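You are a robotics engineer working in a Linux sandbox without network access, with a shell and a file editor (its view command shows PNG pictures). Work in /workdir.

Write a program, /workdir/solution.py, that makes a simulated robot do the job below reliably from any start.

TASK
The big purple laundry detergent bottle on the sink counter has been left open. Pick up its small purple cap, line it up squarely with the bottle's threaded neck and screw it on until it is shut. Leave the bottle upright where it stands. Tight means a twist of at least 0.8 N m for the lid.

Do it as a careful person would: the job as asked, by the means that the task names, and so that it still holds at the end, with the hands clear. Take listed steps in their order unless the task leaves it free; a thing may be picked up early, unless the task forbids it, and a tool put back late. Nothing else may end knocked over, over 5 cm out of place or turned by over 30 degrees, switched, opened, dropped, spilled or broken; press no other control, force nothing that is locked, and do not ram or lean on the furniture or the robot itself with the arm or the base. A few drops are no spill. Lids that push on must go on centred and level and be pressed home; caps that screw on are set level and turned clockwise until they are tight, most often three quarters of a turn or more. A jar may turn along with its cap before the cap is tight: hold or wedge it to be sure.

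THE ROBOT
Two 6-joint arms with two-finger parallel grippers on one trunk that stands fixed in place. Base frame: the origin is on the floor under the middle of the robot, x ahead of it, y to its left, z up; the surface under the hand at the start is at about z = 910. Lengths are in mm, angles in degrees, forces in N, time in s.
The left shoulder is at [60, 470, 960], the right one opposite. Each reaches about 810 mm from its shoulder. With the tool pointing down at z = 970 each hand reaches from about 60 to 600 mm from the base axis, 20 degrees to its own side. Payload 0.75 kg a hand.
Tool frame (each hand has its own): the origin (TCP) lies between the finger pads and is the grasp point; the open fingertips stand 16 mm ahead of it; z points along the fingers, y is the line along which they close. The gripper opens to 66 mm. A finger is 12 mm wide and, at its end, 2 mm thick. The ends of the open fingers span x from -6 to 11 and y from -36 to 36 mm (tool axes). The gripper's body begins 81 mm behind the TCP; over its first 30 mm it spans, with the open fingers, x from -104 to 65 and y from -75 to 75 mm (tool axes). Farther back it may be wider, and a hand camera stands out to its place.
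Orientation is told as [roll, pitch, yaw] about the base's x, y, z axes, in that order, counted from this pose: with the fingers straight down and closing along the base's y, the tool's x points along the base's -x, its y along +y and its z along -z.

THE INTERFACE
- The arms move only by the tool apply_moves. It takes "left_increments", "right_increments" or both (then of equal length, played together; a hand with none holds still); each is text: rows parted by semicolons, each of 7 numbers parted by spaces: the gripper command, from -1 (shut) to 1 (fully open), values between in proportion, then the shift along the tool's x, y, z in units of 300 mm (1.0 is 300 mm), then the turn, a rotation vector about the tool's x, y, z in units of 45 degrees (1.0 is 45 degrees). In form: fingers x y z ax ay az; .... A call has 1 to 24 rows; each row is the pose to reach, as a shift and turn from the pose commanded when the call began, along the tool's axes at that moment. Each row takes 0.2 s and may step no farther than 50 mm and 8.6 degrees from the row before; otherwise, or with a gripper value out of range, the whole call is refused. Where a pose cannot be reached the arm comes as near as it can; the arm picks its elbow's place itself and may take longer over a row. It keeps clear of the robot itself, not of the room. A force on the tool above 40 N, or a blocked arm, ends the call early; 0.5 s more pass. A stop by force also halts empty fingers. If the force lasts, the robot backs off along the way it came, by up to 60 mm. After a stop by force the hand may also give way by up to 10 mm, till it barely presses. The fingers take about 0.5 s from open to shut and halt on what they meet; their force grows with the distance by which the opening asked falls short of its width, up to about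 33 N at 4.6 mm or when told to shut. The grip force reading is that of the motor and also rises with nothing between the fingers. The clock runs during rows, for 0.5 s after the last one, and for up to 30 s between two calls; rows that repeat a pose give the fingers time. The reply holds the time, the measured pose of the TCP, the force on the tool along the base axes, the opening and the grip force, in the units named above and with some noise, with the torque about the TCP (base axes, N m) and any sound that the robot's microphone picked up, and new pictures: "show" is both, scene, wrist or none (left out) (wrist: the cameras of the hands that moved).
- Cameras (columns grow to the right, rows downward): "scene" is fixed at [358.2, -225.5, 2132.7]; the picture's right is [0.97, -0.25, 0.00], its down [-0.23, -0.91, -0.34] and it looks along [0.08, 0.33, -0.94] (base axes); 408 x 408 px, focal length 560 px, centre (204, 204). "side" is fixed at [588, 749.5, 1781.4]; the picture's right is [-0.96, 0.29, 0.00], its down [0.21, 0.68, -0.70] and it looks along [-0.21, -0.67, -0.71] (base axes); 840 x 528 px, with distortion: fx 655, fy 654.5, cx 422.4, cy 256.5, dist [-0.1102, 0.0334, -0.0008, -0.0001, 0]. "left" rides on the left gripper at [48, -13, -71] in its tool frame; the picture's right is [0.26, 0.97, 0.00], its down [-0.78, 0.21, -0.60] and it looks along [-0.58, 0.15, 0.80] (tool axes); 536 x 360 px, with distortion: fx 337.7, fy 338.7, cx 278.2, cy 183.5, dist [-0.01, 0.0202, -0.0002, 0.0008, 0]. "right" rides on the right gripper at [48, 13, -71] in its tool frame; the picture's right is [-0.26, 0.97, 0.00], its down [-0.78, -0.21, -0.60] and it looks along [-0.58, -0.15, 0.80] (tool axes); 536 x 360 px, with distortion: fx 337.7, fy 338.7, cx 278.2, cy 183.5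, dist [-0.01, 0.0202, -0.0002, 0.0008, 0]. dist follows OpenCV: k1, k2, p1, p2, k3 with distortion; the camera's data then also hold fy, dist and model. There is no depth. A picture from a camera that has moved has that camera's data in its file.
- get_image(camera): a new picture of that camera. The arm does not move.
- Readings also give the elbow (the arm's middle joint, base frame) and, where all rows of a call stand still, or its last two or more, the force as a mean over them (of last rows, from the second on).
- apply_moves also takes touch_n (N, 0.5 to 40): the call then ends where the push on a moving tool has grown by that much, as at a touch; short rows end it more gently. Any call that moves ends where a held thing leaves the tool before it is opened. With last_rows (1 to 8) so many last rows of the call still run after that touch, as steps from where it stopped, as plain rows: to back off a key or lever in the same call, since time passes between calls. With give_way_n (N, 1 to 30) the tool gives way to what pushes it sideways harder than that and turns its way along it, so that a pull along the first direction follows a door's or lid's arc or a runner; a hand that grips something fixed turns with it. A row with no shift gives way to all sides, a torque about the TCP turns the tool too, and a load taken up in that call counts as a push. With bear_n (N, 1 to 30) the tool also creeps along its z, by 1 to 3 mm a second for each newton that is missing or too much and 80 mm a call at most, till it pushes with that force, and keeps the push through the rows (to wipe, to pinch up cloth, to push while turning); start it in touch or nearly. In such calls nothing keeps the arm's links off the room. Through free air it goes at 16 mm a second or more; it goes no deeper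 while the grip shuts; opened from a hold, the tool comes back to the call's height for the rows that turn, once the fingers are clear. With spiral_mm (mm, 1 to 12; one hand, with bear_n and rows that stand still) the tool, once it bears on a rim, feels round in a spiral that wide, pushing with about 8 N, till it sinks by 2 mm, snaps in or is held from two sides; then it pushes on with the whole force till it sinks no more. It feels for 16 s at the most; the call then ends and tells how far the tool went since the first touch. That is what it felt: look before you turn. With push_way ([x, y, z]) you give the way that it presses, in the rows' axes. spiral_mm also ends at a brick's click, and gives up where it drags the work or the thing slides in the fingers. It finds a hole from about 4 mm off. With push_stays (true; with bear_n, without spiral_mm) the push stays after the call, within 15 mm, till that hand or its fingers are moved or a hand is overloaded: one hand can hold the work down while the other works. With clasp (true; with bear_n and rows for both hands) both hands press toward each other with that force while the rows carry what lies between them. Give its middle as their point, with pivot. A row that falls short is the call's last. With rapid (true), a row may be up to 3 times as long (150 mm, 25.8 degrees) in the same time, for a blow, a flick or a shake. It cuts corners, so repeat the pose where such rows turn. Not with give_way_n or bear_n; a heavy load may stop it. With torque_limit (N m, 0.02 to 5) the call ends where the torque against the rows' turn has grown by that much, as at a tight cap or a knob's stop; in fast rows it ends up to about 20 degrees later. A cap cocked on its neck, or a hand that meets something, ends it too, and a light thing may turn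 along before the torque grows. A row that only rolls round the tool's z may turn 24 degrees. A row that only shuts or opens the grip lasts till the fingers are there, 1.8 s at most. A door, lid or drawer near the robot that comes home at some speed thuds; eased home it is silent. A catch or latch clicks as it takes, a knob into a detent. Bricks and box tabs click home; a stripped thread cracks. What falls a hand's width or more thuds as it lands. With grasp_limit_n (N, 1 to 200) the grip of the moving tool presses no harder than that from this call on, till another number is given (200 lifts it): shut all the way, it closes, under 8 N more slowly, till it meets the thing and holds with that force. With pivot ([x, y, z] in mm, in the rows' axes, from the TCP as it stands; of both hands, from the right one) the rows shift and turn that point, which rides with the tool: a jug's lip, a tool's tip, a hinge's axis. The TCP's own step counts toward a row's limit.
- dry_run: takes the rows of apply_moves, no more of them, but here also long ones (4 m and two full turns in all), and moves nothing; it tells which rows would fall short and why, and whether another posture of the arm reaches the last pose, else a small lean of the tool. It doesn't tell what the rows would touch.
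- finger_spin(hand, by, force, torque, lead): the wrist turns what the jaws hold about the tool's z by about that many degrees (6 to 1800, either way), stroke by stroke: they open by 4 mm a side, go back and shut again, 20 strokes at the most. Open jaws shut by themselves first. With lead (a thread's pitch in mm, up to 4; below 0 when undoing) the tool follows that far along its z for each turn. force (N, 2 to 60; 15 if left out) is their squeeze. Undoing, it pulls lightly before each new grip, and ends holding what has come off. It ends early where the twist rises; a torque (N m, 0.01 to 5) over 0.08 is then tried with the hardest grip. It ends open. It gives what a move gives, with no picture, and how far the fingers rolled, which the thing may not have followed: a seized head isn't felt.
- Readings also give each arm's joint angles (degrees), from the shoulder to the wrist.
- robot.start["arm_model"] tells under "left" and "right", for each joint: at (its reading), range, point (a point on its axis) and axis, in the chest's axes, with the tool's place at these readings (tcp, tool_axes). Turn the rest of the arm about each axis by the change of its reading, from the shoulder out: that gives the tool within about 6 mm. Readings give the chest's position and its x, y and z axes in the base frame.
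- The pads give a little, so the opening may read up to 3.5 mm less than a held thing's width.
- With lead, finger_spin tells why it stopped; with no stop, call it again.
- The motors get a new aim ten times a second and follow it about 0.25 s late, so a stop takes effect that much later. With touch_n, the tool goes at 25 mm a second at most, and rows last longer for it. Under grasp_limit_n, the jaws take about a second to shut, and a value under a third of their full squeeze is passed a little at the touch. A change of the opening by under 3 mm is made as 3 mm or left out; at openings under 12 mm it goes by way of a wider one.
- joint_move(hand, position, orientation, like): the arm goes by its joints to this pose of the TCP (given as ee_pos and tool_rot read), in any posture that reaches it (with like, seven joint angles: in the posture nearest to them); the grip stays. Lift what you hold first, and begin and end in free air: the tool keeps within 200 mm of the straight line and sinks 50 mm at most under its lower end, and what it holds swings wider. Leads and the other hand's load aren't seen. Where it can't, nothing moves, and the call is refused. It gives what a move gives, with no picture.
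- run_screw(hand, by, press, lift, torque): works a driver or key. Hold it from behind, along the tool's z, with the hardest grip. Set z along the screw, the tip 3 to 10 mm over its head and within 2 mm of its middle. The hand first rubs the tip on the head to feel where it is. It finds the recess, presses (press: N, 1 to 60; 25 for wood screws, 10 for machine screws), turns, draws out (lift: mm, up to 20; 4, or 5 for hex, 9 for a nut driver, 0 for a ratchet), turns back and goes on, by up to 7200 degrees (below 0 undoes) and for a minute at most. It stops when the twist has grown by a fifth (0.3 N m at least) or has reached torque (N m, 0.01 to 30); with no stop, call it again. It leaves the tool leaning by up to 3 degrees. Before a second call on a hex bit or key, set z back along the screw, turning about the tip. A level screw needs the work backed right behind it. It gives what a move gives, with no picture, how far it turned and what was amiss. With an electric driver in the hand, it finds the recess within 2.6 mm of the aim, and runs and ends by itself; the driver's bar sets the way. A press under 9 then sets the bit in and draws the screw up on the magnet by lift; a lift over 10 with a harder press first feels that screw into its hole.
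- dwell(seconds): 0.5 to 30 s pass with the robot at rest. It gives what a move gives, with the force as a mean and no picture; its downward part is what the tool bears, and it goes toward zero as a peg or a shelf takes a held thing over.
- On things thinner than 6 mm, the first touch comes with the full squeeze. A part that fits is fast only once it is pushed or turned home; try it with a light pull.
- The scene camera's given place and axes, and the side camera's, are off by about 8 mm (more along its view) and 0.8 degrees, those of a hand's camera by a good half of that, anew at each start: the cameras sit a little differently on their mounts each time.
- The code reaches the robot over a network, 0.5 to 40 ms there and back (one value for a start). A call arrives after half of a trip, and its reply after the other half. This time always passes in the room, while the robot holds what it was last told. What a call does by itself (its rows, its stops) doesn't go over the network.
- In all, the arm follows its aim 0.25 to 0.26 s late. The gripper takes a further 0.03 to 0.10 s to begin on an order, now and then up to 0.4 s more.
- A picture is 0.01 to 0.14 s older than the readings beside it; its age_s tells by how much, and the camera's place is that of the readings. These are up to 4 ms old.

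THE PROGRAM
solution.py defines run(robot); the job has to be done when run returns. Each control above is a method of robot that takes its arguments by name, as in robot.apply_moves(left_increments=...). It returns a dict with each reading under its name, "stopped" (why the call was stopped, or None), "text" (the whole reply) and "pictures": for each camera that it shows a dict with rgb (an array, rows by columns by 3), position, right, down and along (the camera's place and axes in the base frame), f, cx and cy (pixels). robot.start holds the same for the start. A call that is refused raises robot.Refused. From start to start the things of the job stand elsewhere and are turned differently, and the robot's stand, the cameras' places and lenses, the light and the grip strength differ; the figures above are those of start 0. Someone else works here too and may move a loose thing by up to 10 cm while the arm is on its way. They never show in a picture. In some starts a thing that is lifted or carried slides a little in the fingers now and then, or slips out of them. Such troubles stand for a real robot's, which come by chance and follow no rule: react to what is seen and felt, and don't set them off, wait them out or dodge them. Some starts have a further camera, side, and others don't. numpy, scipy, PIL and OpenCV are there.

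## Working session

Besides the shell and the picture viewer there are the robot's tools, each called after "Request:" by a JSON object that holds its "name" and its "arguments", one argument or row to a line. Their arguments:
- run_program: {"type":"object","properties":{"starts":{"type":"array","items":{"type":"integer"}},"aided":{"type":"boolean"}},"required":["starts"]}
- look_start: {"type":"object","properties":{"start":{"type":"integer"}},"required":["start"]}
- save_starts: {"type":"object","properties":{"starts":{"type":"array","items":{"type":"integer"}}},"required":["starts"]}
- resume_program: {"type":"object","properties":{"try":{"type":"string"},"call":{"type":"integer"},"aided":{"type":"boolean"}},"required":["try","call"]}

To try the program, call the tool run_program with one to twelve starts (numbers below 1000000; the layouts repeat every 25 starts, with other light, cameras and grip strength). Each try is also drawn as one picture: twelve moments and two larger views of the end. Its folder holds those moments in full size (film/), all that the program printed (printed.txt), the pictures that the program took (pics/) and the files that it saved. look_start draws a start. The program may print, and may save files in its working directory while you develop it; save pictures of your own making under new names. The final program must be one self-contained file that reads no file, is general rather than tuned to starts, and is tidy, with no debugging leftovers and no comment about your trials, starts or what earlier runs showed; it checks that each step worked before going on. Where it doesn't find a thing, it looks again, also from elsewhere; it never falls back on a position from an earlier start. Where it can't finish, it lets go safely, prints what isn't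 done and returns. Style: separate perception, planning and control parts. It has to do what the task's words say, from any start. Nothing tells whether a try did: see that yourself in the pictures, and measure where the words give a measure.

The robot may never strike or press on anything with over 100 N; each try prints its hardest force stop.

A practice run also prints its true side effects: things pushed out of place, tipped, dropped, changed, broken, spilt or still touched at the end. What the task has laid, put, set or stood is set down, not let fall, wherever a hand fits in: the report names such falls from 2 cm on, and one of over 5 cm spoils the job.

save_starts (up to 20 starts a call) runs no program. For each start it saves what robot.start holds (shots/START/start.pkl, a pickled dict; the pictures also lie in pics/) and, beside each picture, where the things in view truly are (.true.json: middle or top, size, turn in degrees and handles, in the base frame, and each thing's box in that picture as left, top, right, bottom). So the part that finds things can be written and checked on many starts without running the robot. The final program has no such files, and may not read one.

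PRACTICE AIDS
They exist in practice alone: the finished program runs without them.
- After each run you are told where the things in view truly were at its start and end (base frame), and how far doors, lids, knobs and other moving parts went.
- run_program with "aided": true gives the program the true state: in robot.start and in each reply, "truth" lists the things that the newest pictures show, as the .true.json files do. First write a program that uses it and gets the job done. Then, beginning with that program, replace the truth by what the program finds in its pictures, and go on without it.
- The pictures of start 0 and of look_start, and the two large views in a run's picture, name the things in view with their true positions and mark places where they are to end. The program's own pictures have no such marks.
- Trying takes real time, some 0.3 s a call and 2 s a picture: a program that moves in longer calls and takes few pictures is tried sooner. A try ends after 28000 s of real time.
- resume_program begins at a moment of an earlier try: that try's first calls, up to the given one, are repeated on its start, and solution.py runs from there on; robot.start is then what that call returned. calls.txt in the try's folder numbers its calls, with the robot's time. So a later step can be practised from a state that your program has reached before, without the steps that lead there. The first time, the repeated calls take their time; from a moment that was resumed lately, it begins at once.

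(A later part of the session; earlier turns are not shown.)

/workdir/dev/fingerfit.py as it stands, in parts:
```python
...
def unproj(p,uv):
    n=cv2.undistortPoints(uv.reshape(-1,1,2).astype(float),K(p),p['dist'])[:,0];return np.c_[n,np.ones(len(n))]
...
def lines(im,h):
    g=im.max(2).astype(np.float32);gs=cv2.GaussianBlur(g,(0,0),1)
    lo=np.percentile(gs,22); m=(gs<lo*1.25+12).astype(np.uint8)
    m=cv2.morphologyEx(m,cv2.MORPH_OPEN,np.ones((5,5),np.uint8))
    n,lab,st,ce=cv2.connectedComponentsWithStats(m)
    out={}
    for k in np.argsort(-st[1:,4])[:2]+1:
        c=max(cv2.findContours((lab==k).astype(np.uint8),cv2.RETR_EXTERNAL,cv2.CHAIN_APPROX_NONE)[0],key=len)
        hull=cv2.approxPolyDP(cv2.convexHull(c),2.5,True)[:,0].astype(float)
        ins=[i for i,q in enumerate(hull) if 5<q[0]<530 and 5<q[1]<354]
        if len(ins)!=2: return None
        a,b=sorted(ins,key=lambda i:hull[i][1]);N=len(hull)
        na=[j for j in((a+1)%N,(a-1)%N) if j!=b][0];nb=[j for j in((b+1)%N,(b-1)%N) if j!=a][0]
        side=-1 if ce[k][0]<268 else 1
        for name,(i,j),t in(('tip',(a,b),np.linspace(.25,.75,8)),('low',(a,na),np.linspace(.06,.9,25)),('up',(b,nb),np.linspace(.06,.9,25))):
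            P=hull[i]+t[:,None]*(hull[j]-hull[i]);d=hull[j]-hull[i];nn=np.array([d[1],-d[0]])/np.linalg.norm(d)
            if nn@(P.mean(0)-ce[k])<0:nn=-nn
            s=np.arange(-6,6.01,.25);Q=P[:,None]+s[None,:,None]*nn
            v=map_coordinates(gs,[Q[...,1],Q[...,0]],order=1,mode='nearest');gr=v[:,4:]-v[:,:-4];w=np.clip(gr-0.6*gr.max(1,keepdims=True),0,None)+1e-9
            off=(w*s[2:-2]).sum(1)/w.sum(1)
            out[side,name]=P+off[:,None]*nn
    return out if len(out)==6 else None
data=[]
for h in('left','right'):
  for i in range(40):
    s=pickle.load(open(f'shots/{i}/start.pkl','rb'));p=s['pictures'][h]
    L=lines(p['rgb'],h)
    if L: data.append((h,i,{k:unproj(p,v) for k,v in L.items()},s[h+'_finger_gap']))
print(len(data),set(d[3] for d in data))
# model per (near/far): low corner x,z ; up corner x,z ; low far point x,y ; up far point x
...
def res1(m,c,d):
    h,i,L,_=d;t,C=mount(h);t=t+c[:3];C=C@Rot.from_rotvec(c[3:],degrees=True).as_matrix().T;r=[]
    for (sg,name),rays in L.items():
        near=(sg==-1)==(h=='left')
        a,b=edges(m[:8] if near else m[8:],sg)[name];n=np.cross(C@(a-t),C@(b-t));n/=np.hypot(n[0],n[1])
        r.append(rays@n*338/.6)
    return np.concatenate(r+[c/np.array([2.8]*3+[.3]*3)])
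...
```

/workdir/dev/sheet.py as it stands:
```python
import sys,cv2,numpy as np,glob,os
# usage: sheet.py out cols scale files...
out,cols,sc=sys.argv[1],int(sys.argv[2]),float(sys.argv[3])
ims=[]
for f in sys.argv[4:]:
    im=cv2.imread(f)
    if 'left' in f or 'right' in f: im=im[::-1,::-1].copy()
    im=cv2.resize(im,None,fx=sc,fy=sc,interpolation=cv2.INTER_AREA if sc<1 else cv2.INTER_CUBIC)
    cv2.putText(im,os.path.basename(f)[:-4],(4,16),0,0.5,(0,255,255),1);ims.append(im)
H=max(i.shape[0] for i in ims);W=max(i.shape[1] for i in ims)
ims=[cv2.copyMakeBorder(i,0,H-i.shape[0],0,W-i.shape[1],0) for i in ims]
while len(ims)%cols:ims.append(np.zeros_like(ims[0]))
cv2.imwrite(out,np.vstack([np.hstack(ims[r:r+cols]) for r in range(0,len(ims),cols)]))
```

Request:
{"name": "run_program", "arguments": {
  "starts": [1,2,3,5,8,9,11,12,13,18],
  "aided": true
}}

```text
start 1: the program ran to its end; ended at 33 s after 18 calls; force stops 0; side effects: none; picture: runs/004_start1/film.png
truly, at the start (base frame, mm): laundry detergent middle [572.0, 76.0, 1051.0], turned 172.0 degrees; dinner plate middle [460.0, -300.0, 920.0], turned 90.0 degrees; dish cloth middle [480.0, -690.0, 911.0], its own corners [[659.0, -817.0, 911.0], [610.0, -521.0, 911.0], [309.0, -565.0, 911.0], [361.0, -864.0, 911.0]], 100% lying open; tap spout middle [739.0, 495.0, 1182.0], turned to 0.0 degrees (shut 0.0, open 60.0)
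truly, at the end (base frame, mm): laundry detergent middle [572.0, 76.0, 1051.0], turned 172.0 degrees; lid middle [524.0, -100.0, 930.0], turned 89.0 degrees; sponge middle [400.0, -30.0, 926.0]; dinner plate middle [460.0, -300.0, 920.0], turned 90.0 degrees; mug middle [708.0, -116.0, 958.0], turned 130.0 degrees; cereal bowl middle [720.0, -400.0, 941.0], turned 90.0 degrees; candles drawer middle [796.0, 265.0, 1500.0], slid to 0.0 (shut 0.0, open 95.0); tap spout middle [739.0, 495.0, 1182.0], turned to 0.0 degrees (shut 0.0, open 60.0)
truly, parts that move: tap spout turns from 0 (shut) to 60 (open) degrees: 0 at the start, 0 to 0 on the way, 0 at the end; candles drawer slides from 0 (shut) to 95 (open) mm: 0 at the start, 0 to 0 on the way, 0 at the end
.......................................................................................................................................................................................................................................................................................................................................................................................................................................................................................................................................................................................................................................................................................................................................................................................................................................................................................................................................................................................................................................................................................................................................................................................................................................................................................................................................................................................................................................................................................................................................................................................................................................................................................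............................................................................................................................................................................................................................................................................................................................................................................................................................................................................................................................................................................................................................................................................................................................................................................................................................................................................................................

start 2: the program ran to its end; ended at 33 s after 18 calls; force stops 0; side effects: none; picture: runs/004_start2/film.png
truly, at the start (base frame, mm): laundry detergent middle [416.0, 144.0, 1051.0], turned -33.0 degrees; dinner plate middle [460.0, -300.0, 920.0], turned 90.0 degrees; dish cloth middle [480.0, -690.0, 911.0], its own corners [[659.0, -817.0, 911.0], [610.0, -521.0, 911.0], [309.0, -565.0, 911.0], [361.0, -864.0, 911.0]], 100% lying open; tap spout middle [739.0, 495.0, 1182.0], turned to 0.0 degrees (shut 0.0, open 60.0)
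truly, at the end (base frame, mm): laundry detergent middle [416.0, 144.0, 1051.0], turned -33.0 degrees; lid middle [520.0, -100.0, 930.0], turned 90.0 degrees; sponge middle [400.0, -30.0, 926.0]; dinner plate middle [460.0, -300.0, 920.0], turned 90.0 degrees; mug middle [708.0, -116.0, 958.0], turned 130.0 degrees; dishwasher program dial middle [280.0, -160.0, 777.0], turned to 0.0 degrees (shut 0.0, open 240.0); cereal bowl middle [720.0, -400.0, 941.0], turned 90.0 degrees
truly, parts that move: tap spout turns from 0 (shut) to 60 (open) degrees: 0 at the start, 0 to 0 on the way, 0 at the end; dishwasher program dial turns from 0 (shut) to 240 (open) degrees: 0 at the start, 0 to 0 on the way, 0 at the end
..........................................................................................................................................................................................................................................................................................................................................................................................................................................................................................................................................................................................................................................................................................................................................................................................................................................................................................................................................................................................................................................................................................................................................................................................................................................................................................................................................................................................................................................................................................................................................................................................................................................................................................................................................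.........................................................................................................................................................................................................................................................................................................................................................................................................................................................................................................................................................................................................................................................................................................................................................................................................................................................

start 3: the program ran to its end; ended at 33 s after 18 calls; force stops 0; side effects: none; picture: runs/004_start3/film.png
truly, at the start (base frame, mm): laundry detergent middle [614.0, 172.0, 1051.0], turned 2.0 degrees; dish cloth middle [480.0, -640.0, 911.0], its own corners [[659.0, -767.0, 911.0], [610.0, -471.0, 911.0], [309.0, -515.0, 911.0], [361.0, -814.0, 911.0]], 100% lying open; dinner plate middle [460.0, -250.0, 920.0], turned 90.0 degrees; kitchen roll middle [600.0, -760.0, 1026.0], turned 90.0 degrees; tap spout middle [739.0, 545.0, 1182.0], turned to 0.0 degrees (shut 0.0, open 60.0)
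truly, at the end (base frame, mm): laundry detergent middle [614.0, 172.0, 1051.0], turned 2.0 degrees; lid middle [520.0, -50.0, 930.0], turned 90.0 degrees; sponge middle [400.0, 20.0, 926.0]; dinner plate middle [460.0, -250.0, 920.0], turned 90.0 degrees; mug middle [708.0, -66.0, 958.0], turned 130.0 degrees; cereal bowl middle [720.0, -350.0, 941.0], turned 90.0 degrees; candles drawer middle [796.0, 315.0, 1500.0], slid to 0.0 (shut 0.0, open 95.0); tap spout middle [739.0, 545.0, 1182.0], turned to 0.0 degrees (shut 0.0, open 60.0); tap lever middle [817.0, 485.0, 982.0], turned to 0.0 degrees (shut 0.0, open 40.0)
truly, parts that move: tap spout turns from 0 (shut) to 60 (open) degrees: 0 at the start, 0 to 0 on the way, 0 at the end; candles drawer slides from 0 (shut) to 95 (open) mm: 0 at the start, 0 to 0 on the way, 0 at the end; tap lever turns from 0 (shut) to 40 (open) degrees: 0 at the start, 0 to 0 on the way, 0 at the end; ginger drawer slides from 0 (shut) to 95 (open) mm: 0 at the start, 0 to 0 on the way, 0 at the end
............................................................................................................................................................................................................................................................................................................................................................................................................................................................................................................................................................................................................................................................................................................................................................................................................................................................................................................................................................................................................................................................................................................................................................................................................................................................................................................................................................................................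.......................................................................................................................................................................................................................................................................................................................................................................................................................................................................................................................................................................................................................................................................................................................................................................................................................................................................................................................................................................................................................................................................................................................................................................................................

start 5: the program ran to its end; ended at 33 s after 18 calls; force stops 0; side effects: detergent is still touched; picture: runs/004_start5/film.png
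truly, at the start (base frame, mm): laundry detergent middle [502.0, 111.0, 1052.0], turned 37.0 degrees; dinner plate middle [460.0, -350.0, 920.0], turned 90.0 degrees; dish cloth middle [480.0, -740.0, 911.0], its own corners [[659.0, -867.0, 911.0], [610.0, -571.0, 911.0], [309.0, -615.0, 911.0], [361.0, -914.0, 911.0]], 100% lying open; tap spout middle [739.0, 445.0, 1182.0], turned to 0.0 degrees (shut 0.0, open 60.0); lid middle [520.0, -150.0, 930.0], turned 90.0 degrees
truly, at the end (base frame, mm): laundry detergent middle [499.0, 108.0, 1051.0], turned 34.0 degrees; lid middle [520.0, -150.0, 930.0], turned 90.0 degrees; sponge middle [400.0, -80.0, 926.0]; dinner plate middle [460.0, -350.0, 920.0], turned 90.0 degrees; mug middle [708.0, -166.0, 958.0], turned 130.0 degrees; dishwasher power button middle [289.0, -150.0, 771.0], slid to -0.0 (shut 0.0, open 2.0); dishwasher program dial middle [280.0, -210.0, 777.0], turned to 0.0 degrees (shut 0.0, open 240.0); cereal bowl middle [720.0, -450.0, 941.0], turned 90.0 degrees; tap spout middle [739.0, 445.0, 1182.0], turned to 0.0 degrees (shut 0.0, open 60.0); candles drawer middle [796.0, 215.0, 1500.0], slid to -0.0 (shut 0.0, open 95.0)
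truly, parts that move: tap spout turns from 0 (shut) to 60 (open) degrees: 0 at the start, 0 to 0 on the way, 0 at the end; candles drawer slides from 0 (shut) to 95 (open) mm: -0 at the start, -0 to -0 on the way, -0 at the end; dishwasher program dial turns from 0 (shut) to 240 (open) degrees: 0 at the start, 0 to 0 on the way, 0 at the end; dishwasher power button slides from 0 (shut) to 2 (open) mm: -0 at the start, -0 to -0 on the way, -0 at the end
....................................................................................................................................................................................................................................................................................................................................................................................................................................................................................................................................................................................................................................................................................................................................................................................................................................................................................................................................................................................................................................................................................................................................................................................................................................................................................................................................................................................................................................................................................................................................................................................................................................................................................................................................................................................................................................................................................................................................................................................................................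...............................................................................................................................................................................................................................................................................................................................................................................................................................................................................................................................................................................

start 8: the program ran to its end; ended at 33 s after 18 calls; force stops 0; side effects: none; picture: runs/004_start8/film.png
truly, at the start (base frame, mm): laundry detergent middle [530.0, 129.0, 1051.0], turned 172.0 degrees; dinner plate middle [460.0, -300.0, 920.0], turned 90.0 degrees; dish cloth middle [480.0, -690.0, 911.0], its own corners [[659.0, -817.0, 911.0], [610.0, -521.0, 911.0], [309.0, -565.0, 911.0], [361.0, -864.0, 911.0]], 100% lying open; tap spout middle [739.0, 495.0, 1182.0], turned to 0.0 degrees (shut 0.0, open 60.0)
truly, at the end (base frame, mm): laundry detergent middle [530.0, 129.0, 1051.0], turned 172.0 degrees; lid middle [520.0, -100.0, 930.0], turned 90.0 degrees; sponge middle [400.0, -30.0, 926.0]; dinner plate middle [460.0, -300.0, 920.0], turned 90.0 degrees; mug middle [708.0, -116.0, 958.0], turned 130.0 degrees; dishwasher program dial middle [280.0, -160.0, 777.0], turned to 0.0 degrees (shut 0.0, open 240.0); cereal bowl middle [720.0, -400.0, 941.0], turned 90.0 degrees; tap spout middle [739.0, 495.0, 1182.0], turned to 0.0 degrees (shut 0.0, open 60.0); candles drawer middle [796.0, 265.0, 1500.0], slid to -0.0 (shut 0.0, open 95.0)
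truly, parts that move: tap spout turns from 0 (shut) to 60 (open) degrees: 0 at the start, 0 to 0 on the way, 0 at the end; candles drawer slides from 0 (shut) to 95 (open) mm: -0 at the start, -0 to -0 on the way, -0 at the end; dishwasher program dial turns from 0 (shut) to 240 (open) degrees: 0 at the start, 0 to 0 on the way, 0 at the end
......................................................................................................................................................................................................................................................................................................................................................................................................................................................................................................................................................................................................................................................................................................................................................................................................................................................................................................................................................................................................................................................................................................................................................................................................................................................................................................................................................................................................................................................................................................................................................................................................................................................................................................................................................................................................................................................................................................................................................................................................................................................................................................................................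.............................................................................................................................................................................................................................................................................................................................................................................................................................................................

start 9: the program ran to its end; ended at 33 s after 18 calls; force stops 0; side effects: detergent is still touched; picture: runs/004_start9/film.png
truly, at the start (base frame, mm): laundry detergent middle [586.0, 117.0, 1051.0], turned -5.0 degrees; dish cloth middle [480.0, -640.0, 911.0], its own corners [[659.0, -767.0, 911.0], [610.0, -471.0, 911.0], [309.0, -515.0, 911.0], [361.0, -814.0, 911.0]], 100% lying open; dinner plate middle [460.0, -250.0, 920.0], turned 90.0 degrees; kitchen roll middle [600.0, -760.0, 1026.0], turned 90.0 degrees; tap spout middle [739.0, 545.0, 1182.0], turned to 0.0 degrees (shut 0.0, open 60.0)
truly, at the end (base frame, mm): laundry detergent middle [586.0, 117.0, 1051.0], turned -5.0 degrees; lid middle [520.0, -50.0, 930.0], turned 90.0 degrees; sponge middle [400.0, 20.0, 926.0]; dinner plate middle [460.0, -250.0, 920.0], turned 90.0 degrees; mug middle [708.0, -66.0, 958.0], turned 130.0 degrees; dishwasher program dial middle [280.0, -110.0, 777.0], turned to 0.0 degrees (shut 0.0, open 240.0); cereal bowl middle [720.0, -350.0, 941.0], turned 90.0 degrees; candles drawer middle [796.0, 315.0, 1500.0], slid to 0.0 (shut 0.0, open 95.0); tap spout middle [739.0, 545.0, 1182.0], turned to 0.0 degrees (shut 0.0, open 60.0)
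truly, parts that move: tap spout turns from 0 (shut) to 60 (open) degrees: 0 at the start, 0 to 0 on the way, 0 at the end; candles drawer slides from 0 (shut) to 95 (open) mm: 0 at the start, 0 to 0 on the way, 0 at the end; dishwasher program dial turns from 0 (shut) to 240 (open) degrees: 0 at the start, 0 to 0 on the way, 0 at the end
..........................................................................................................................................................................................................................................................................................................................................................................................................................................................................................................................................................................................................................................................................................................................................................................................................................................................................................................................................................................................................................................................................................................................................................................................................................................................................................................................................................................................................................................................................................................................................................................................................................................................................................................................................................................................................................................................................................................................................................................................................................................................................................................................................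.........................................................................................................................................................................................................................................................................................................................................................................................................................................................

start 11: the program ran to its end; ended at 33 s after 18 calls; force stops 0; side effects: none; picture: runs/004_start11/film.png
truly, at the start (base frame, mm): laundry detergent middle [469.0, 0.0, 1051.0], turned -56.0 degrees; dinner plate middle [460.0, -450.0, 920.0], turned 90.0 degrees; lid middle [520.0, -250.0, 930.0], turned 90.0 degrees; sponge middle [400.0, -180.0, 926.0]; dishwasher program dial middle [280.0, -310.0, 777.0], turned to 0.0 degrees (shut 0.0, open 240.0)
truly, at the end (base frame, mm): laundry detergent middle [469.0, 0.0, 1051.0], turned -56.0 degrees; lid middle [520.0, -250.0, 930.0], turned 90.0 degrees; sponge middle [400.0, -180.0, 926.0]; mug middle [708.0, -266.0, 958.0], turned 130.0 degrees; dinner plate middle [460.0, -450.0, 920.0], turned 90.0 degrees; dishwasher program dial middle [280.0, -310.0, 777.0], turned to 0.0 degrees (shut 0.0, open 240.0); cereal bowl middle [720.0, -550.0, 941.0], turned 90.0 degrees; tap spout middle [739.0, 345.0, 1182.0], turned to 0.0 degrees (shut 0.0, open 60.0)
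truly, parts that move: dishwasher program dial turns from 0 (shut) to 240 (open) degrees: 0 at the start, 0 to 0 on the way, 0 at the end; tap spout turns from 0 (shut) to 60 (open) degrees: 0 at the start, 0 to 0 on the way, 0 at the end
................................................................................................................................................................................................................................................................................................................................................................................................................................................................................................................................................................................................................................................................................................................................................................................................................................................................................................................................................................................................................................................................................................................................................................................................................................................................................................................................................................................................................................................................................................................................................................................................................................................................................................................................................................................................................................................................................................................................................................................................................................................................................................................................................................................................................................................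...................................................................................................................................................................................................................................................................................................................................................

start 12: the program ran to its end; ended at 34 s after 18 calls; force stops 0; side effects: none; picture: runs/004_start12/film.png
truly, at the start (base frame, mm): laundry detergent middle [528.0, 143.0, 1051.0], turned 109.0 degrees; dish cloth middle [480.0, -590.0, 911.0], its own corners [[659.0, -717.0, 911.0], [610.0, -421.0, 911.0], [309.0, -465.0, 911.0], [361.0, -764.0, 911.0]], 100% lying open; dinner plate middle [460.0, -200.0, 920.0], turned 90.0 degrees; kitchen roll middle [600.0, -710.0, 1026.0], turned 90.0 degrees
truly, at the end (base frame, mm): laundry detergent middle [528.0, 143.0, 1051.0], turned 109.0 degrees; lid middle [520.0, 0.0, 930.0], turned 90.0 degrees; sponge middle [400.0, 70.0, 926.0]; mug middle [708.0, -16.0, 958.0], turned 130.0 degrees; dinner plate middle [460.0, -200.0, 920.0], turned 90.0 degrees; dishwasher program dial middle [280.0, -60.0, 777.0], turned to 0.0 degrees (shut 0.0, open 240.0); cereal bowl middle [720.0, -300.0, 941.0], turned 90.0 degrees
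truly, parts that move: tap spout turns from 0 (shut) to 60 (open) degrees: 0 at the start, 0 to 0 on the way, 0 at the end; dishwasher program dial turns from 0 (shut) to 240 (open) degrees: 0 at the start, 0 to 0 on the way, 0 at the end
................................................................................................................................................................................................................................................................................................................................................................................................................................................................................................................................................................................................................................................................................................................................................................................................................................................................................................................................................................................................................................................................................................................................................................................................................................................................................................................................................................................................................................................................................................................................................................................................................................................................................................................................................................................................................................................................................................................................................................................................................................................................................................................................................................................................................................................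...................................................................................................................................................................................................................................................................................................................................................

start 13: the program ran to its end; ended at 34 s after 18 calls; force stops 0; side effects: none; picture: runs/004_start13/film.png
truly, at the start (base frame, mm): laundry detergent middle [568.0, 209.0, 1051.0], turned -37.0 degrees; dish cloth middle [480.0, -640.0, 911.0], its own corners [[659.0, -767.0, 911.0], [610.0, -471.0, 911.0], [309.0, -515.0, 911.0], [361.0, -814.0, 911.0]], 100% lying open; dinner plate middle [460.0, -250.0, 920.0], turned 90.0 degrees; kitchen roll middle [600.0, -760.0, 1026.0], turned 90.0 degrees; tap spout middle [739.0, 545.0, 1182.0], turned to 0.0 degrees (shut 0.0, open 60.0)
truly, at the end (base frame, mm): laundry detergent middle [568.0, 209.0, 1051.0], turned -37.0 degrees; lid middle [520.0, -50.0, 930.0], turned 90.0 degrees; sponge middle [400.0, 20.0, 926.0]; dinner plate middle [460.0, -250.0, 920.0], turned 90.0 degrees; mug middle [708.0, -66.0, 958.0], turned 130.0 degrees; cereal bowl middle [720.0, -350.0, 941.0], turned 90.0 degrees; tap spout middle [739.0, 545.0, 1182.0], turned to 0.0 degrees (shut 0.0, open 60.0)
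truly, parts that move: tap spout turns from 0 (shut) to 60 (open) degrees: 0 at the start, 0 to 0 on the way, 0 at the end
....................................................................................................................................................................................................................................................................................................................................................................................................................................................................................................................................................................................................................................................................................................................................................................................................................................................................................................................................................................................................................................................................................................................................................................................................................................................................................................................................................................................................................................................................................................................................................................................................................................................................................................................................................................................................................................................................................................................................................................................................................................................................................................................................................................................................................................................................................................................................................................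...............................................................................................................................................................................................................................

start 18: the program ran to its end; ended at 33 s after 18 calls; force stops 0; side effects: none; picture: runs/004_start18/film.png
truly, at the start (base frame, mm): laundry detergent middle [535.0, 273.0, 1051.0], turned -169.0 degrees; dish cloth middle [480.0, -590.0, 911.0], its own corners [[659.0, -717.0, 911.0], [610.0, -421.0, 911.0], [309.0, -465.0, 911.0], [361.0, -764.0, 911.0]], 100% lying open; dinner plate middle [460.0, -200.0, 920.0], turned 90.0 degrees; kitchen roll middle [600.0, -710.0, 1026.0], turned 90.0 degrees
truly, at the end (base frame, mm): laundry detergent middle [535.0, 273.0, 1051.0], turned -169.0 degrees; lid middle [520.0, 0.0, 930.0], turned 90.0 degrees; sponge middle [400.0, 70.0, 926.0]; mug middle [708.0, -16.0, 958.0], turned 130.0 degrees; dinner plate middle [460.0, -200.0, 920.0], turned 90.0 degrees; cereal bowl middle [720.0, -300.0, 941.0], turned 90.0 degrees; tap spout middle [739.0, 595.0, 1182.0], turned to 0.0 degrees (shut 0.0, open 60.0); candles drawer middle [796.0, 365.0, 1500.0], slid to -0.0 (shut 0.0, open 95.0)
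truly, parts that move: tap spout turns from 0 (shut) to 60 (open) degrees: 0 at the start, 0 to 0 on the way, 0 at the end; candles drawer slides from 0 (shut) to 95 (open) mm: -0 at the start, -0 to -0 on the way, -0 at the end
..........................................................................................................................................................................................................................................................................................................................................................................................................................................................................................................................................................................................................................................................................................................................................................................................................................................................................................................................................................................................................................................................................................................................................................................................................................................................................................................................................................................................................................................................................................................................................................................................................................................................................................................................................................................................................................................................................................................................................................................................................................................................................................................................................................................................................................................................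.........................................................................................................................................................................................................................................................................................................................................
```

```bash
cd /workdir; python3 - <<'E'
s=open('dev/fingerfit.py').read()
s=s.replace("""for h in('left','right'):
  for i in range(40):
    s=pickle.load(open(f'shots/{i}/start.pkl','rb'));p=s['pictures'][h]
    L=lines(p['rgb'],h)
    if L: data.append((h,i,{k:unproj(p,v) for k,v in L.items()},s[h+'_finger_gap']))
""","""import glob
for f in sorted(glob.glob('runs/004_*/log.pkl')):
  log=pickle.load(open(f,'rb'))
  for h,ks in(('left',(1,2,3)),('right',(5,6,7))):
    LL={}
    for k in ks[:2]:
      s=log[k];p=s['pictures'][h];L=lines(p['rgb'],h)
      if L: LL.update({kk+(s[h+'_finger_gap'],):unproj(p,v) for kk,v in L.items()})
    if len(LL)==12: data.append((h,f,LL,tuple(log[k][h+'_finger_gap'] for k in ks)))
""")
s=s.replace("lo=np.percentile(gs,22); m=(gs<lo*1.25+12)","m=(gs<0.5*np.percentile(gs,75)-15)")
s=s.replace("for (sg,name),rays in","for (sg,name,gap),rays in").replace("[name];n=np.cross","[name];o=np.array([0,sg*(gap-66)/2,0]);a=a+o;b=b+o;n=np.cross")
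s=s.replace("side=-1 if ce[k][0]<268 else 1","side=-1 if ce[k][0]<268 else 1")
open('dev/fingerfit.py','w').write(s)
E
python3 dev/fingerfit.py; python3 dev/sheet.py dev/m0.png 4 0.8 runs/004_start5/pics/0{01,02,03,09,10,11,12,14}_left.png runs/004_start5/pics/0{05,16,17,18}_right.png
```

```text
4.12.0 True
0 set()Traceback (most recent call last):
  File "/workdir/dev/fingerfit.py", line 63, in <module>
    n=len(res1(m0,np.zeros(6),data[0]));S=lil_matrix((n*len(data)+16,16+6*len(data)),dtype=int);S[:,:16]=1
                              ~~~~^^^
IndexError: list index out of range
[ WARN:0@0.030] global loadsave.cpp:275 findDecoder imread_('runs/004_start5/pics/009_left.png'): can't open/read file: check file path/integrity
Traceback (most recent call last):
  File "/workdir/dev/sheet.py", line 7, in <module>
    if 'left' in f or 'right' in f: im=im[::-1,::-1].copy()
                                       ~~^^^^^^^^^^^
TypeError: 'NoneType' object is not subscriptable
```

View /workdir/dev/m0.png

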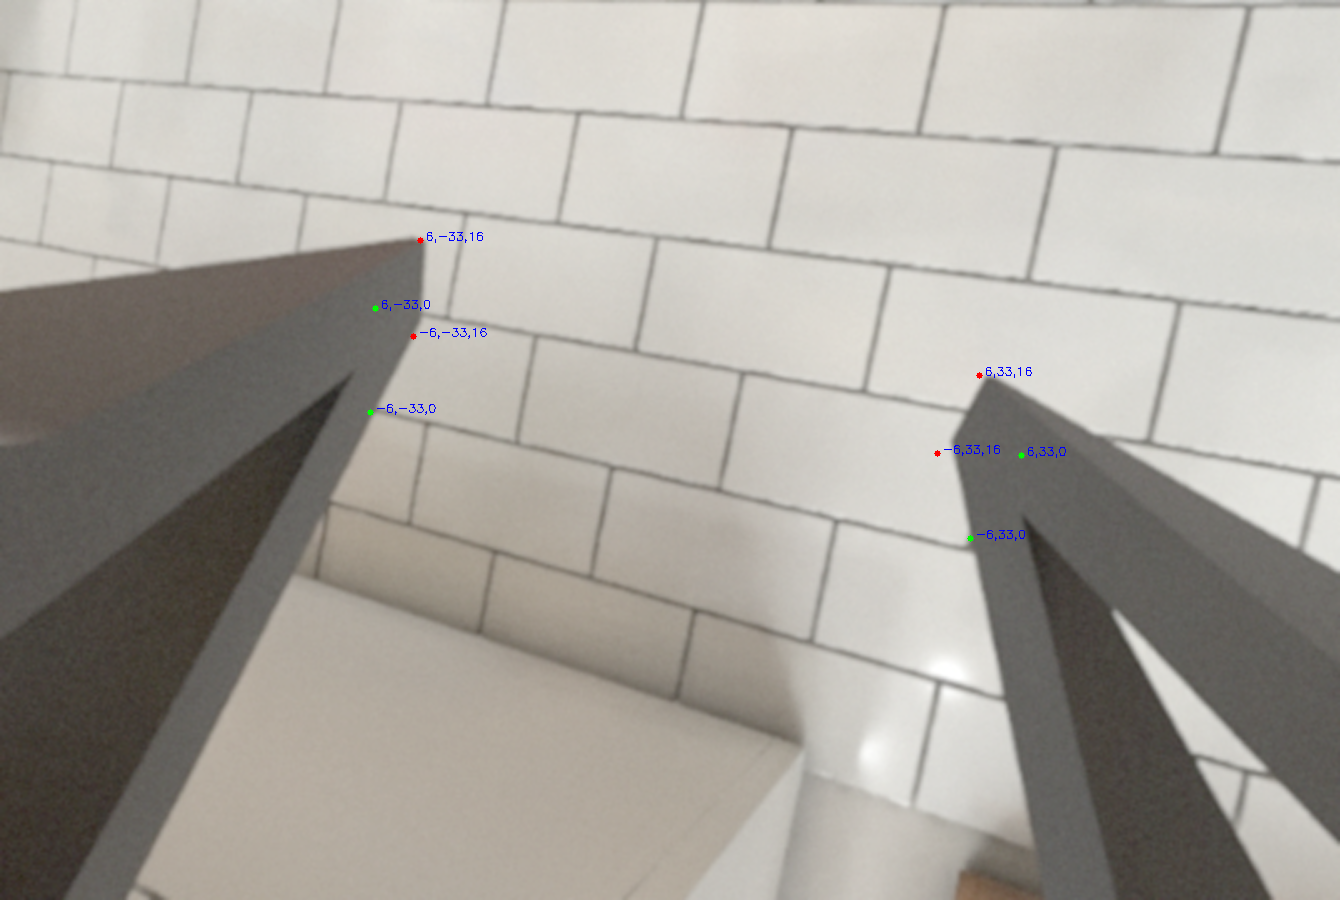

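```bash
cd /workdir; cat > dev/ls.py <<'E'
import sys,cv2,numpy as np,pickle
# usage: ls.py log.pkl cols scale idx[:cam] ...   -> dev/m0.png
log=pickle.load(open(sys.argv[1],'rb'));cols,sc=int(sys.argv[2]),float(sys.argv[3]);ims=[]
sel=sys.argv[4:] or [str(i) for i,r in enumerate(log) if r.get('pictures') and i]
for a in sel:
    k,_,cam=a.partition(':')
    for c,p in log[int(k)]['pictures'].items():
        if cam and c!=cam: continue
        im=p['rgb'][:,:,::-1]
        if c in('left','right'): im=im[::-1,::-1]
        s=sc*360/im.shape[0]
        im=cv2.resize(np.ascontiguousarray(im),None,fx=s,fy=s,interpolation=cv2.INTER_AREA if s<1 else cv2.INTER_CUBIC)
        cv2.putText(im,f'{k} {c}',(4,16),0,0.5,(0,255,255),1);ims.append(im)
H=max(i.shape[0] for i in ims);W=max(i.shape[1] for i in ims)
ims=[cv2.copyMakeBorder(i,0,H-i.shape[0],0,W-i.shape[1],0) for i in ims]
while len(ims)%cols:ims.append(np.zeros_like(ims[0]))
cv2.imwrite('dev/m0.png',np.vstack([np.hstack(ims[r:r+cols]) for r in range(0,len(ims),cols)]))
E
ls runs/004_start5/pics | tr '\n' ' '; cut -c1-250 runs/004_start5/printed.txt | head -22; python3 dev/ls.py runs/004_start5/log.pkl 4 0.65
```

```text
000_left.json 000_left.png 000_right.json 000_right.png 000_scene.json 000_scene.png 000_side.json 000_side.png 001_left.json 001_left.png 002_left.json 002_left.png 003_left.json 003_left.png 006_right.json 006_right.png 007_right.json 007_right.png 009_right.json 009_right.png 011_left.json 011_left.png 013_left.json 013_left.png 014_left.json 014_left.png 015_left.json 015_left.png 016_left.json 016_left.png 018_left.json 018_left.png 019_left.json 019_left.png 020_right.json 020_right.png 022_right.json 022_right.png 023_right.json 023_right.png #2 cal t=2.8 l p=[ 403.   400.9 1226.7] ypr=[-14.9  36.    0.1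] e=[ 3.   0.9 -3.3] er=[0.3 1.  0.1] F=[8.6, 0.8, 10.3] T=[0.09, 0.44, -0.07] gap=66.0 gf=0.1 q=[  8 -30 101   6  55  -8] stop=None
#3 cal t=4.5 l p=[ 403.   400.1 1226.9] ypr=[-14.9  35.8  -0.1] e=[ 3.   0.1 -3.1] er=[0.1 0.8 0.1] F=[7.9, 1.7, 8.7] T=[0.03, 0.42, -0.08] gap=33.0 gf=0.1 q=[  9 -30 101   6  54  -8] stop=None
#4 cal t=6.2 l p=[ 402.5  400.3 1226.8] ypr=[-14.9  35.9   0.2] e=[ 2.5  0.3 -3.2] er=[0.5 0.8 0.1] F=[10.3, 1.2, 8.4] T=[-0.02, 0.34, -0.13] gap=10.0 gf=0.1 q=[  9 -30 102   6  54  -7] stop=None
#5  t=8.2 l p=[ 402.7  400.2 1226.8] ypr=[-15.   35.7   0.2] e=[ 2.7  0.2 -3.2] er=[0.3 0.6 0. ] F=[7.9, -2.1, 9.8] T=[0.2, 0.42, -0.07] gap=66.0 gf=0.2 q=[  9 -30 102   6  54  -7] stop=None
#6 cal t=10.9 r p=[ 402.6 -399.9 1225.9] ypr=[14.7 36.  -0.1] e=[ 2.6  0.1 -4.1] er=[-0.4  0.9 -0.3] F=[11.5, 0.9, 12.0] T=[-0.16, 0.42, 0.0] gap=66.0 gf=0.0 q=[  9 -30 102   6  54  -7] stop=None
#7 cal t=12.7 r p=[ 402.3 -398.5 1225.9] ypr=[15.2 36.   0.2] e=[ 2.3  1.5 -4.1] er=[-0.1  1.   0.2] F=[8.1, 2.9, 6.0] T=[-0.08, 0.05, -0.06] gap=33.0 gf=0.1 q=[  9 -30 102   7  54  -8] stop=None
#8 cal t=14.4 r p=[ 402.1 -399.4 1225.6] ypr=[14.8 36.  -0.2] e=[ 2.1  0.6 -4.4] er=[-0.4  0.9 -0.2] F=[5.1, -0.4, 3.8] T=[0.01, 0.13, 0.02] gap=10.0 gf=0.1 q=[  9 -30 102   6  54  -7] stop=None
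#9  t=16.8 r p=[ 402.4 -399.5 1225.7] ypr=[14.7 36.  -0.4] e=[ 2.4  0.5 -4.3] er=[-0.6  0.9 -0.3] F=[2.6, -1.9, 4.5] T=[0.0, 0.31, 0.05] gap=66.0 gf=0.0 q=[  9 -30 102   5  54  -7] stop=None
#10 bot t=18.9 l p=[ 370.   219.8 1191.1] ypr=[-38.9  45.4   0.4] e=[-0.   1.6 -1.9] er=[0.6 0.  0.2] F=[-7.6, 6.8, -10.3] T=[-0.19, -0.39, 0.04] gap=66.0 gf=0.1 q=[ 39 -18  94  -1  59   0] stop=None
#11 bot t=20.4 l p=[ 445.3  155.8 1204. ] ypr=[-39.2  35.9   0.5] e=[-2.4  0.7 -4. ] er=[ 0.9  0.4 -0.1] F=[-10.8, 7.8, -8.4] T=[0.35, 0.3, 0.08] gap=66.0 gf=0.1 q=[39 -4 82 -1 47  0] stop=None
#12 bot t=21.5 l p=[ 489.1  120.6 1213.8] ypr=[-38.9  30.9   0.5] e=[-1.3  0.1 -4.2] er=[0.9 0.4 0.2] F=[-9.7, 8.4, -7.0] T=[0.22, 0.32, -0.01] gap=66.0 gf=0.1 q=[39  6 72 -1 43  0] stop=None
#13 bot t=23.1 l p=[ 489.6  119.7 1214.5] ypr=[-19.   30.3   0.5] e=[-0.8 -0.8 -3.5] er=[0.5 0.1 0.1] F=[-10.8, 14.1, -11.7] T=[-0.25, -0.17, -0.27] gap=66.0 gf=0.0 q=[ 48   9  68 -32  52  37] stop=None
#14 bot t=24.7 l p=[ 497.1  119.4 1210.1] ypr=[-38.2  30.8   0.7] e=[ 6.7 -1.1 -7.9] er=[1.1 0.2 0.9] F=[12.3, -8.9, 9.0] T=[0.14, -0.01, 0.14] gap=65.5 gf=0.1 q=[39  7 71 -2 43  1] stop=None
#15 bot t=26.3 l p=[ 489.   119.2 1214.9] ypr=[-59.3  30.8   0.2] e=[-1.4 -1.3 -3.1] er=[ 0.8  0.2 -0.2] F=[-15.3, 7.2, -10.7] T=[-0.08, -0.31, 0.26] gap=66.0 gf=0.1 q=[ 31   9  68  31  52 -36] stop=None
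#16 bot t=27.8 l p=[ 493.5  113.4 1203.4] ypr=[-39.4  31.8   0.3] e=[  3.1  -7.1 -14.6] er=[ 1.4  1.2 -0.3] F=[7.4, -6.1, 2.5] T=[-0.08, 0.05, -0.05] gap=66.0 gf=0.1 q=[40  7 71  0 43  0] stop=None
#17 cap t=30.3 r p=[ 436.3 -209.5 1047.5] ypr=[34.4 65.3 -0.5] e=[-1.6 -2.4 -2.5] er=[-0.6 -0.1 -0.4] F=[-13.5, -10.2, -8.1] T=[0.14, -0.35, -0.04] gap=66.0 gf=0.1 q=[35  3 92 -1 60  1] stop=None
#18 cap t=31.7 r p=[ 470.9 -183.5  979.4] ypr=[35.  49.9 -0.4] e=[0.2 0.8 4.4] er=[-0.3 -0.3  0.2] F=[1.6, 3.2, 7.4] T=[-0.25, 0.35, 0.0] gap=66.0 gf=0.0 q=[ 35   7 106  -1  27   0] stop=None
#19 cap t=32.8 r p=[ 508.8 -157.1  972.1] ypr=[34.8 50.6 -0.4] e=[-3.  -1.4 -2.9] er=[-0.7  0.3 -0. ] F=[-15.4, -9.9, -4.0] T=[0.17, -0.35, 0.02] gap=66.0 gf=0.0 q=[35 16 95 -1 30  1] stop=None
..........................................................................................................................................................................................................................................................
```

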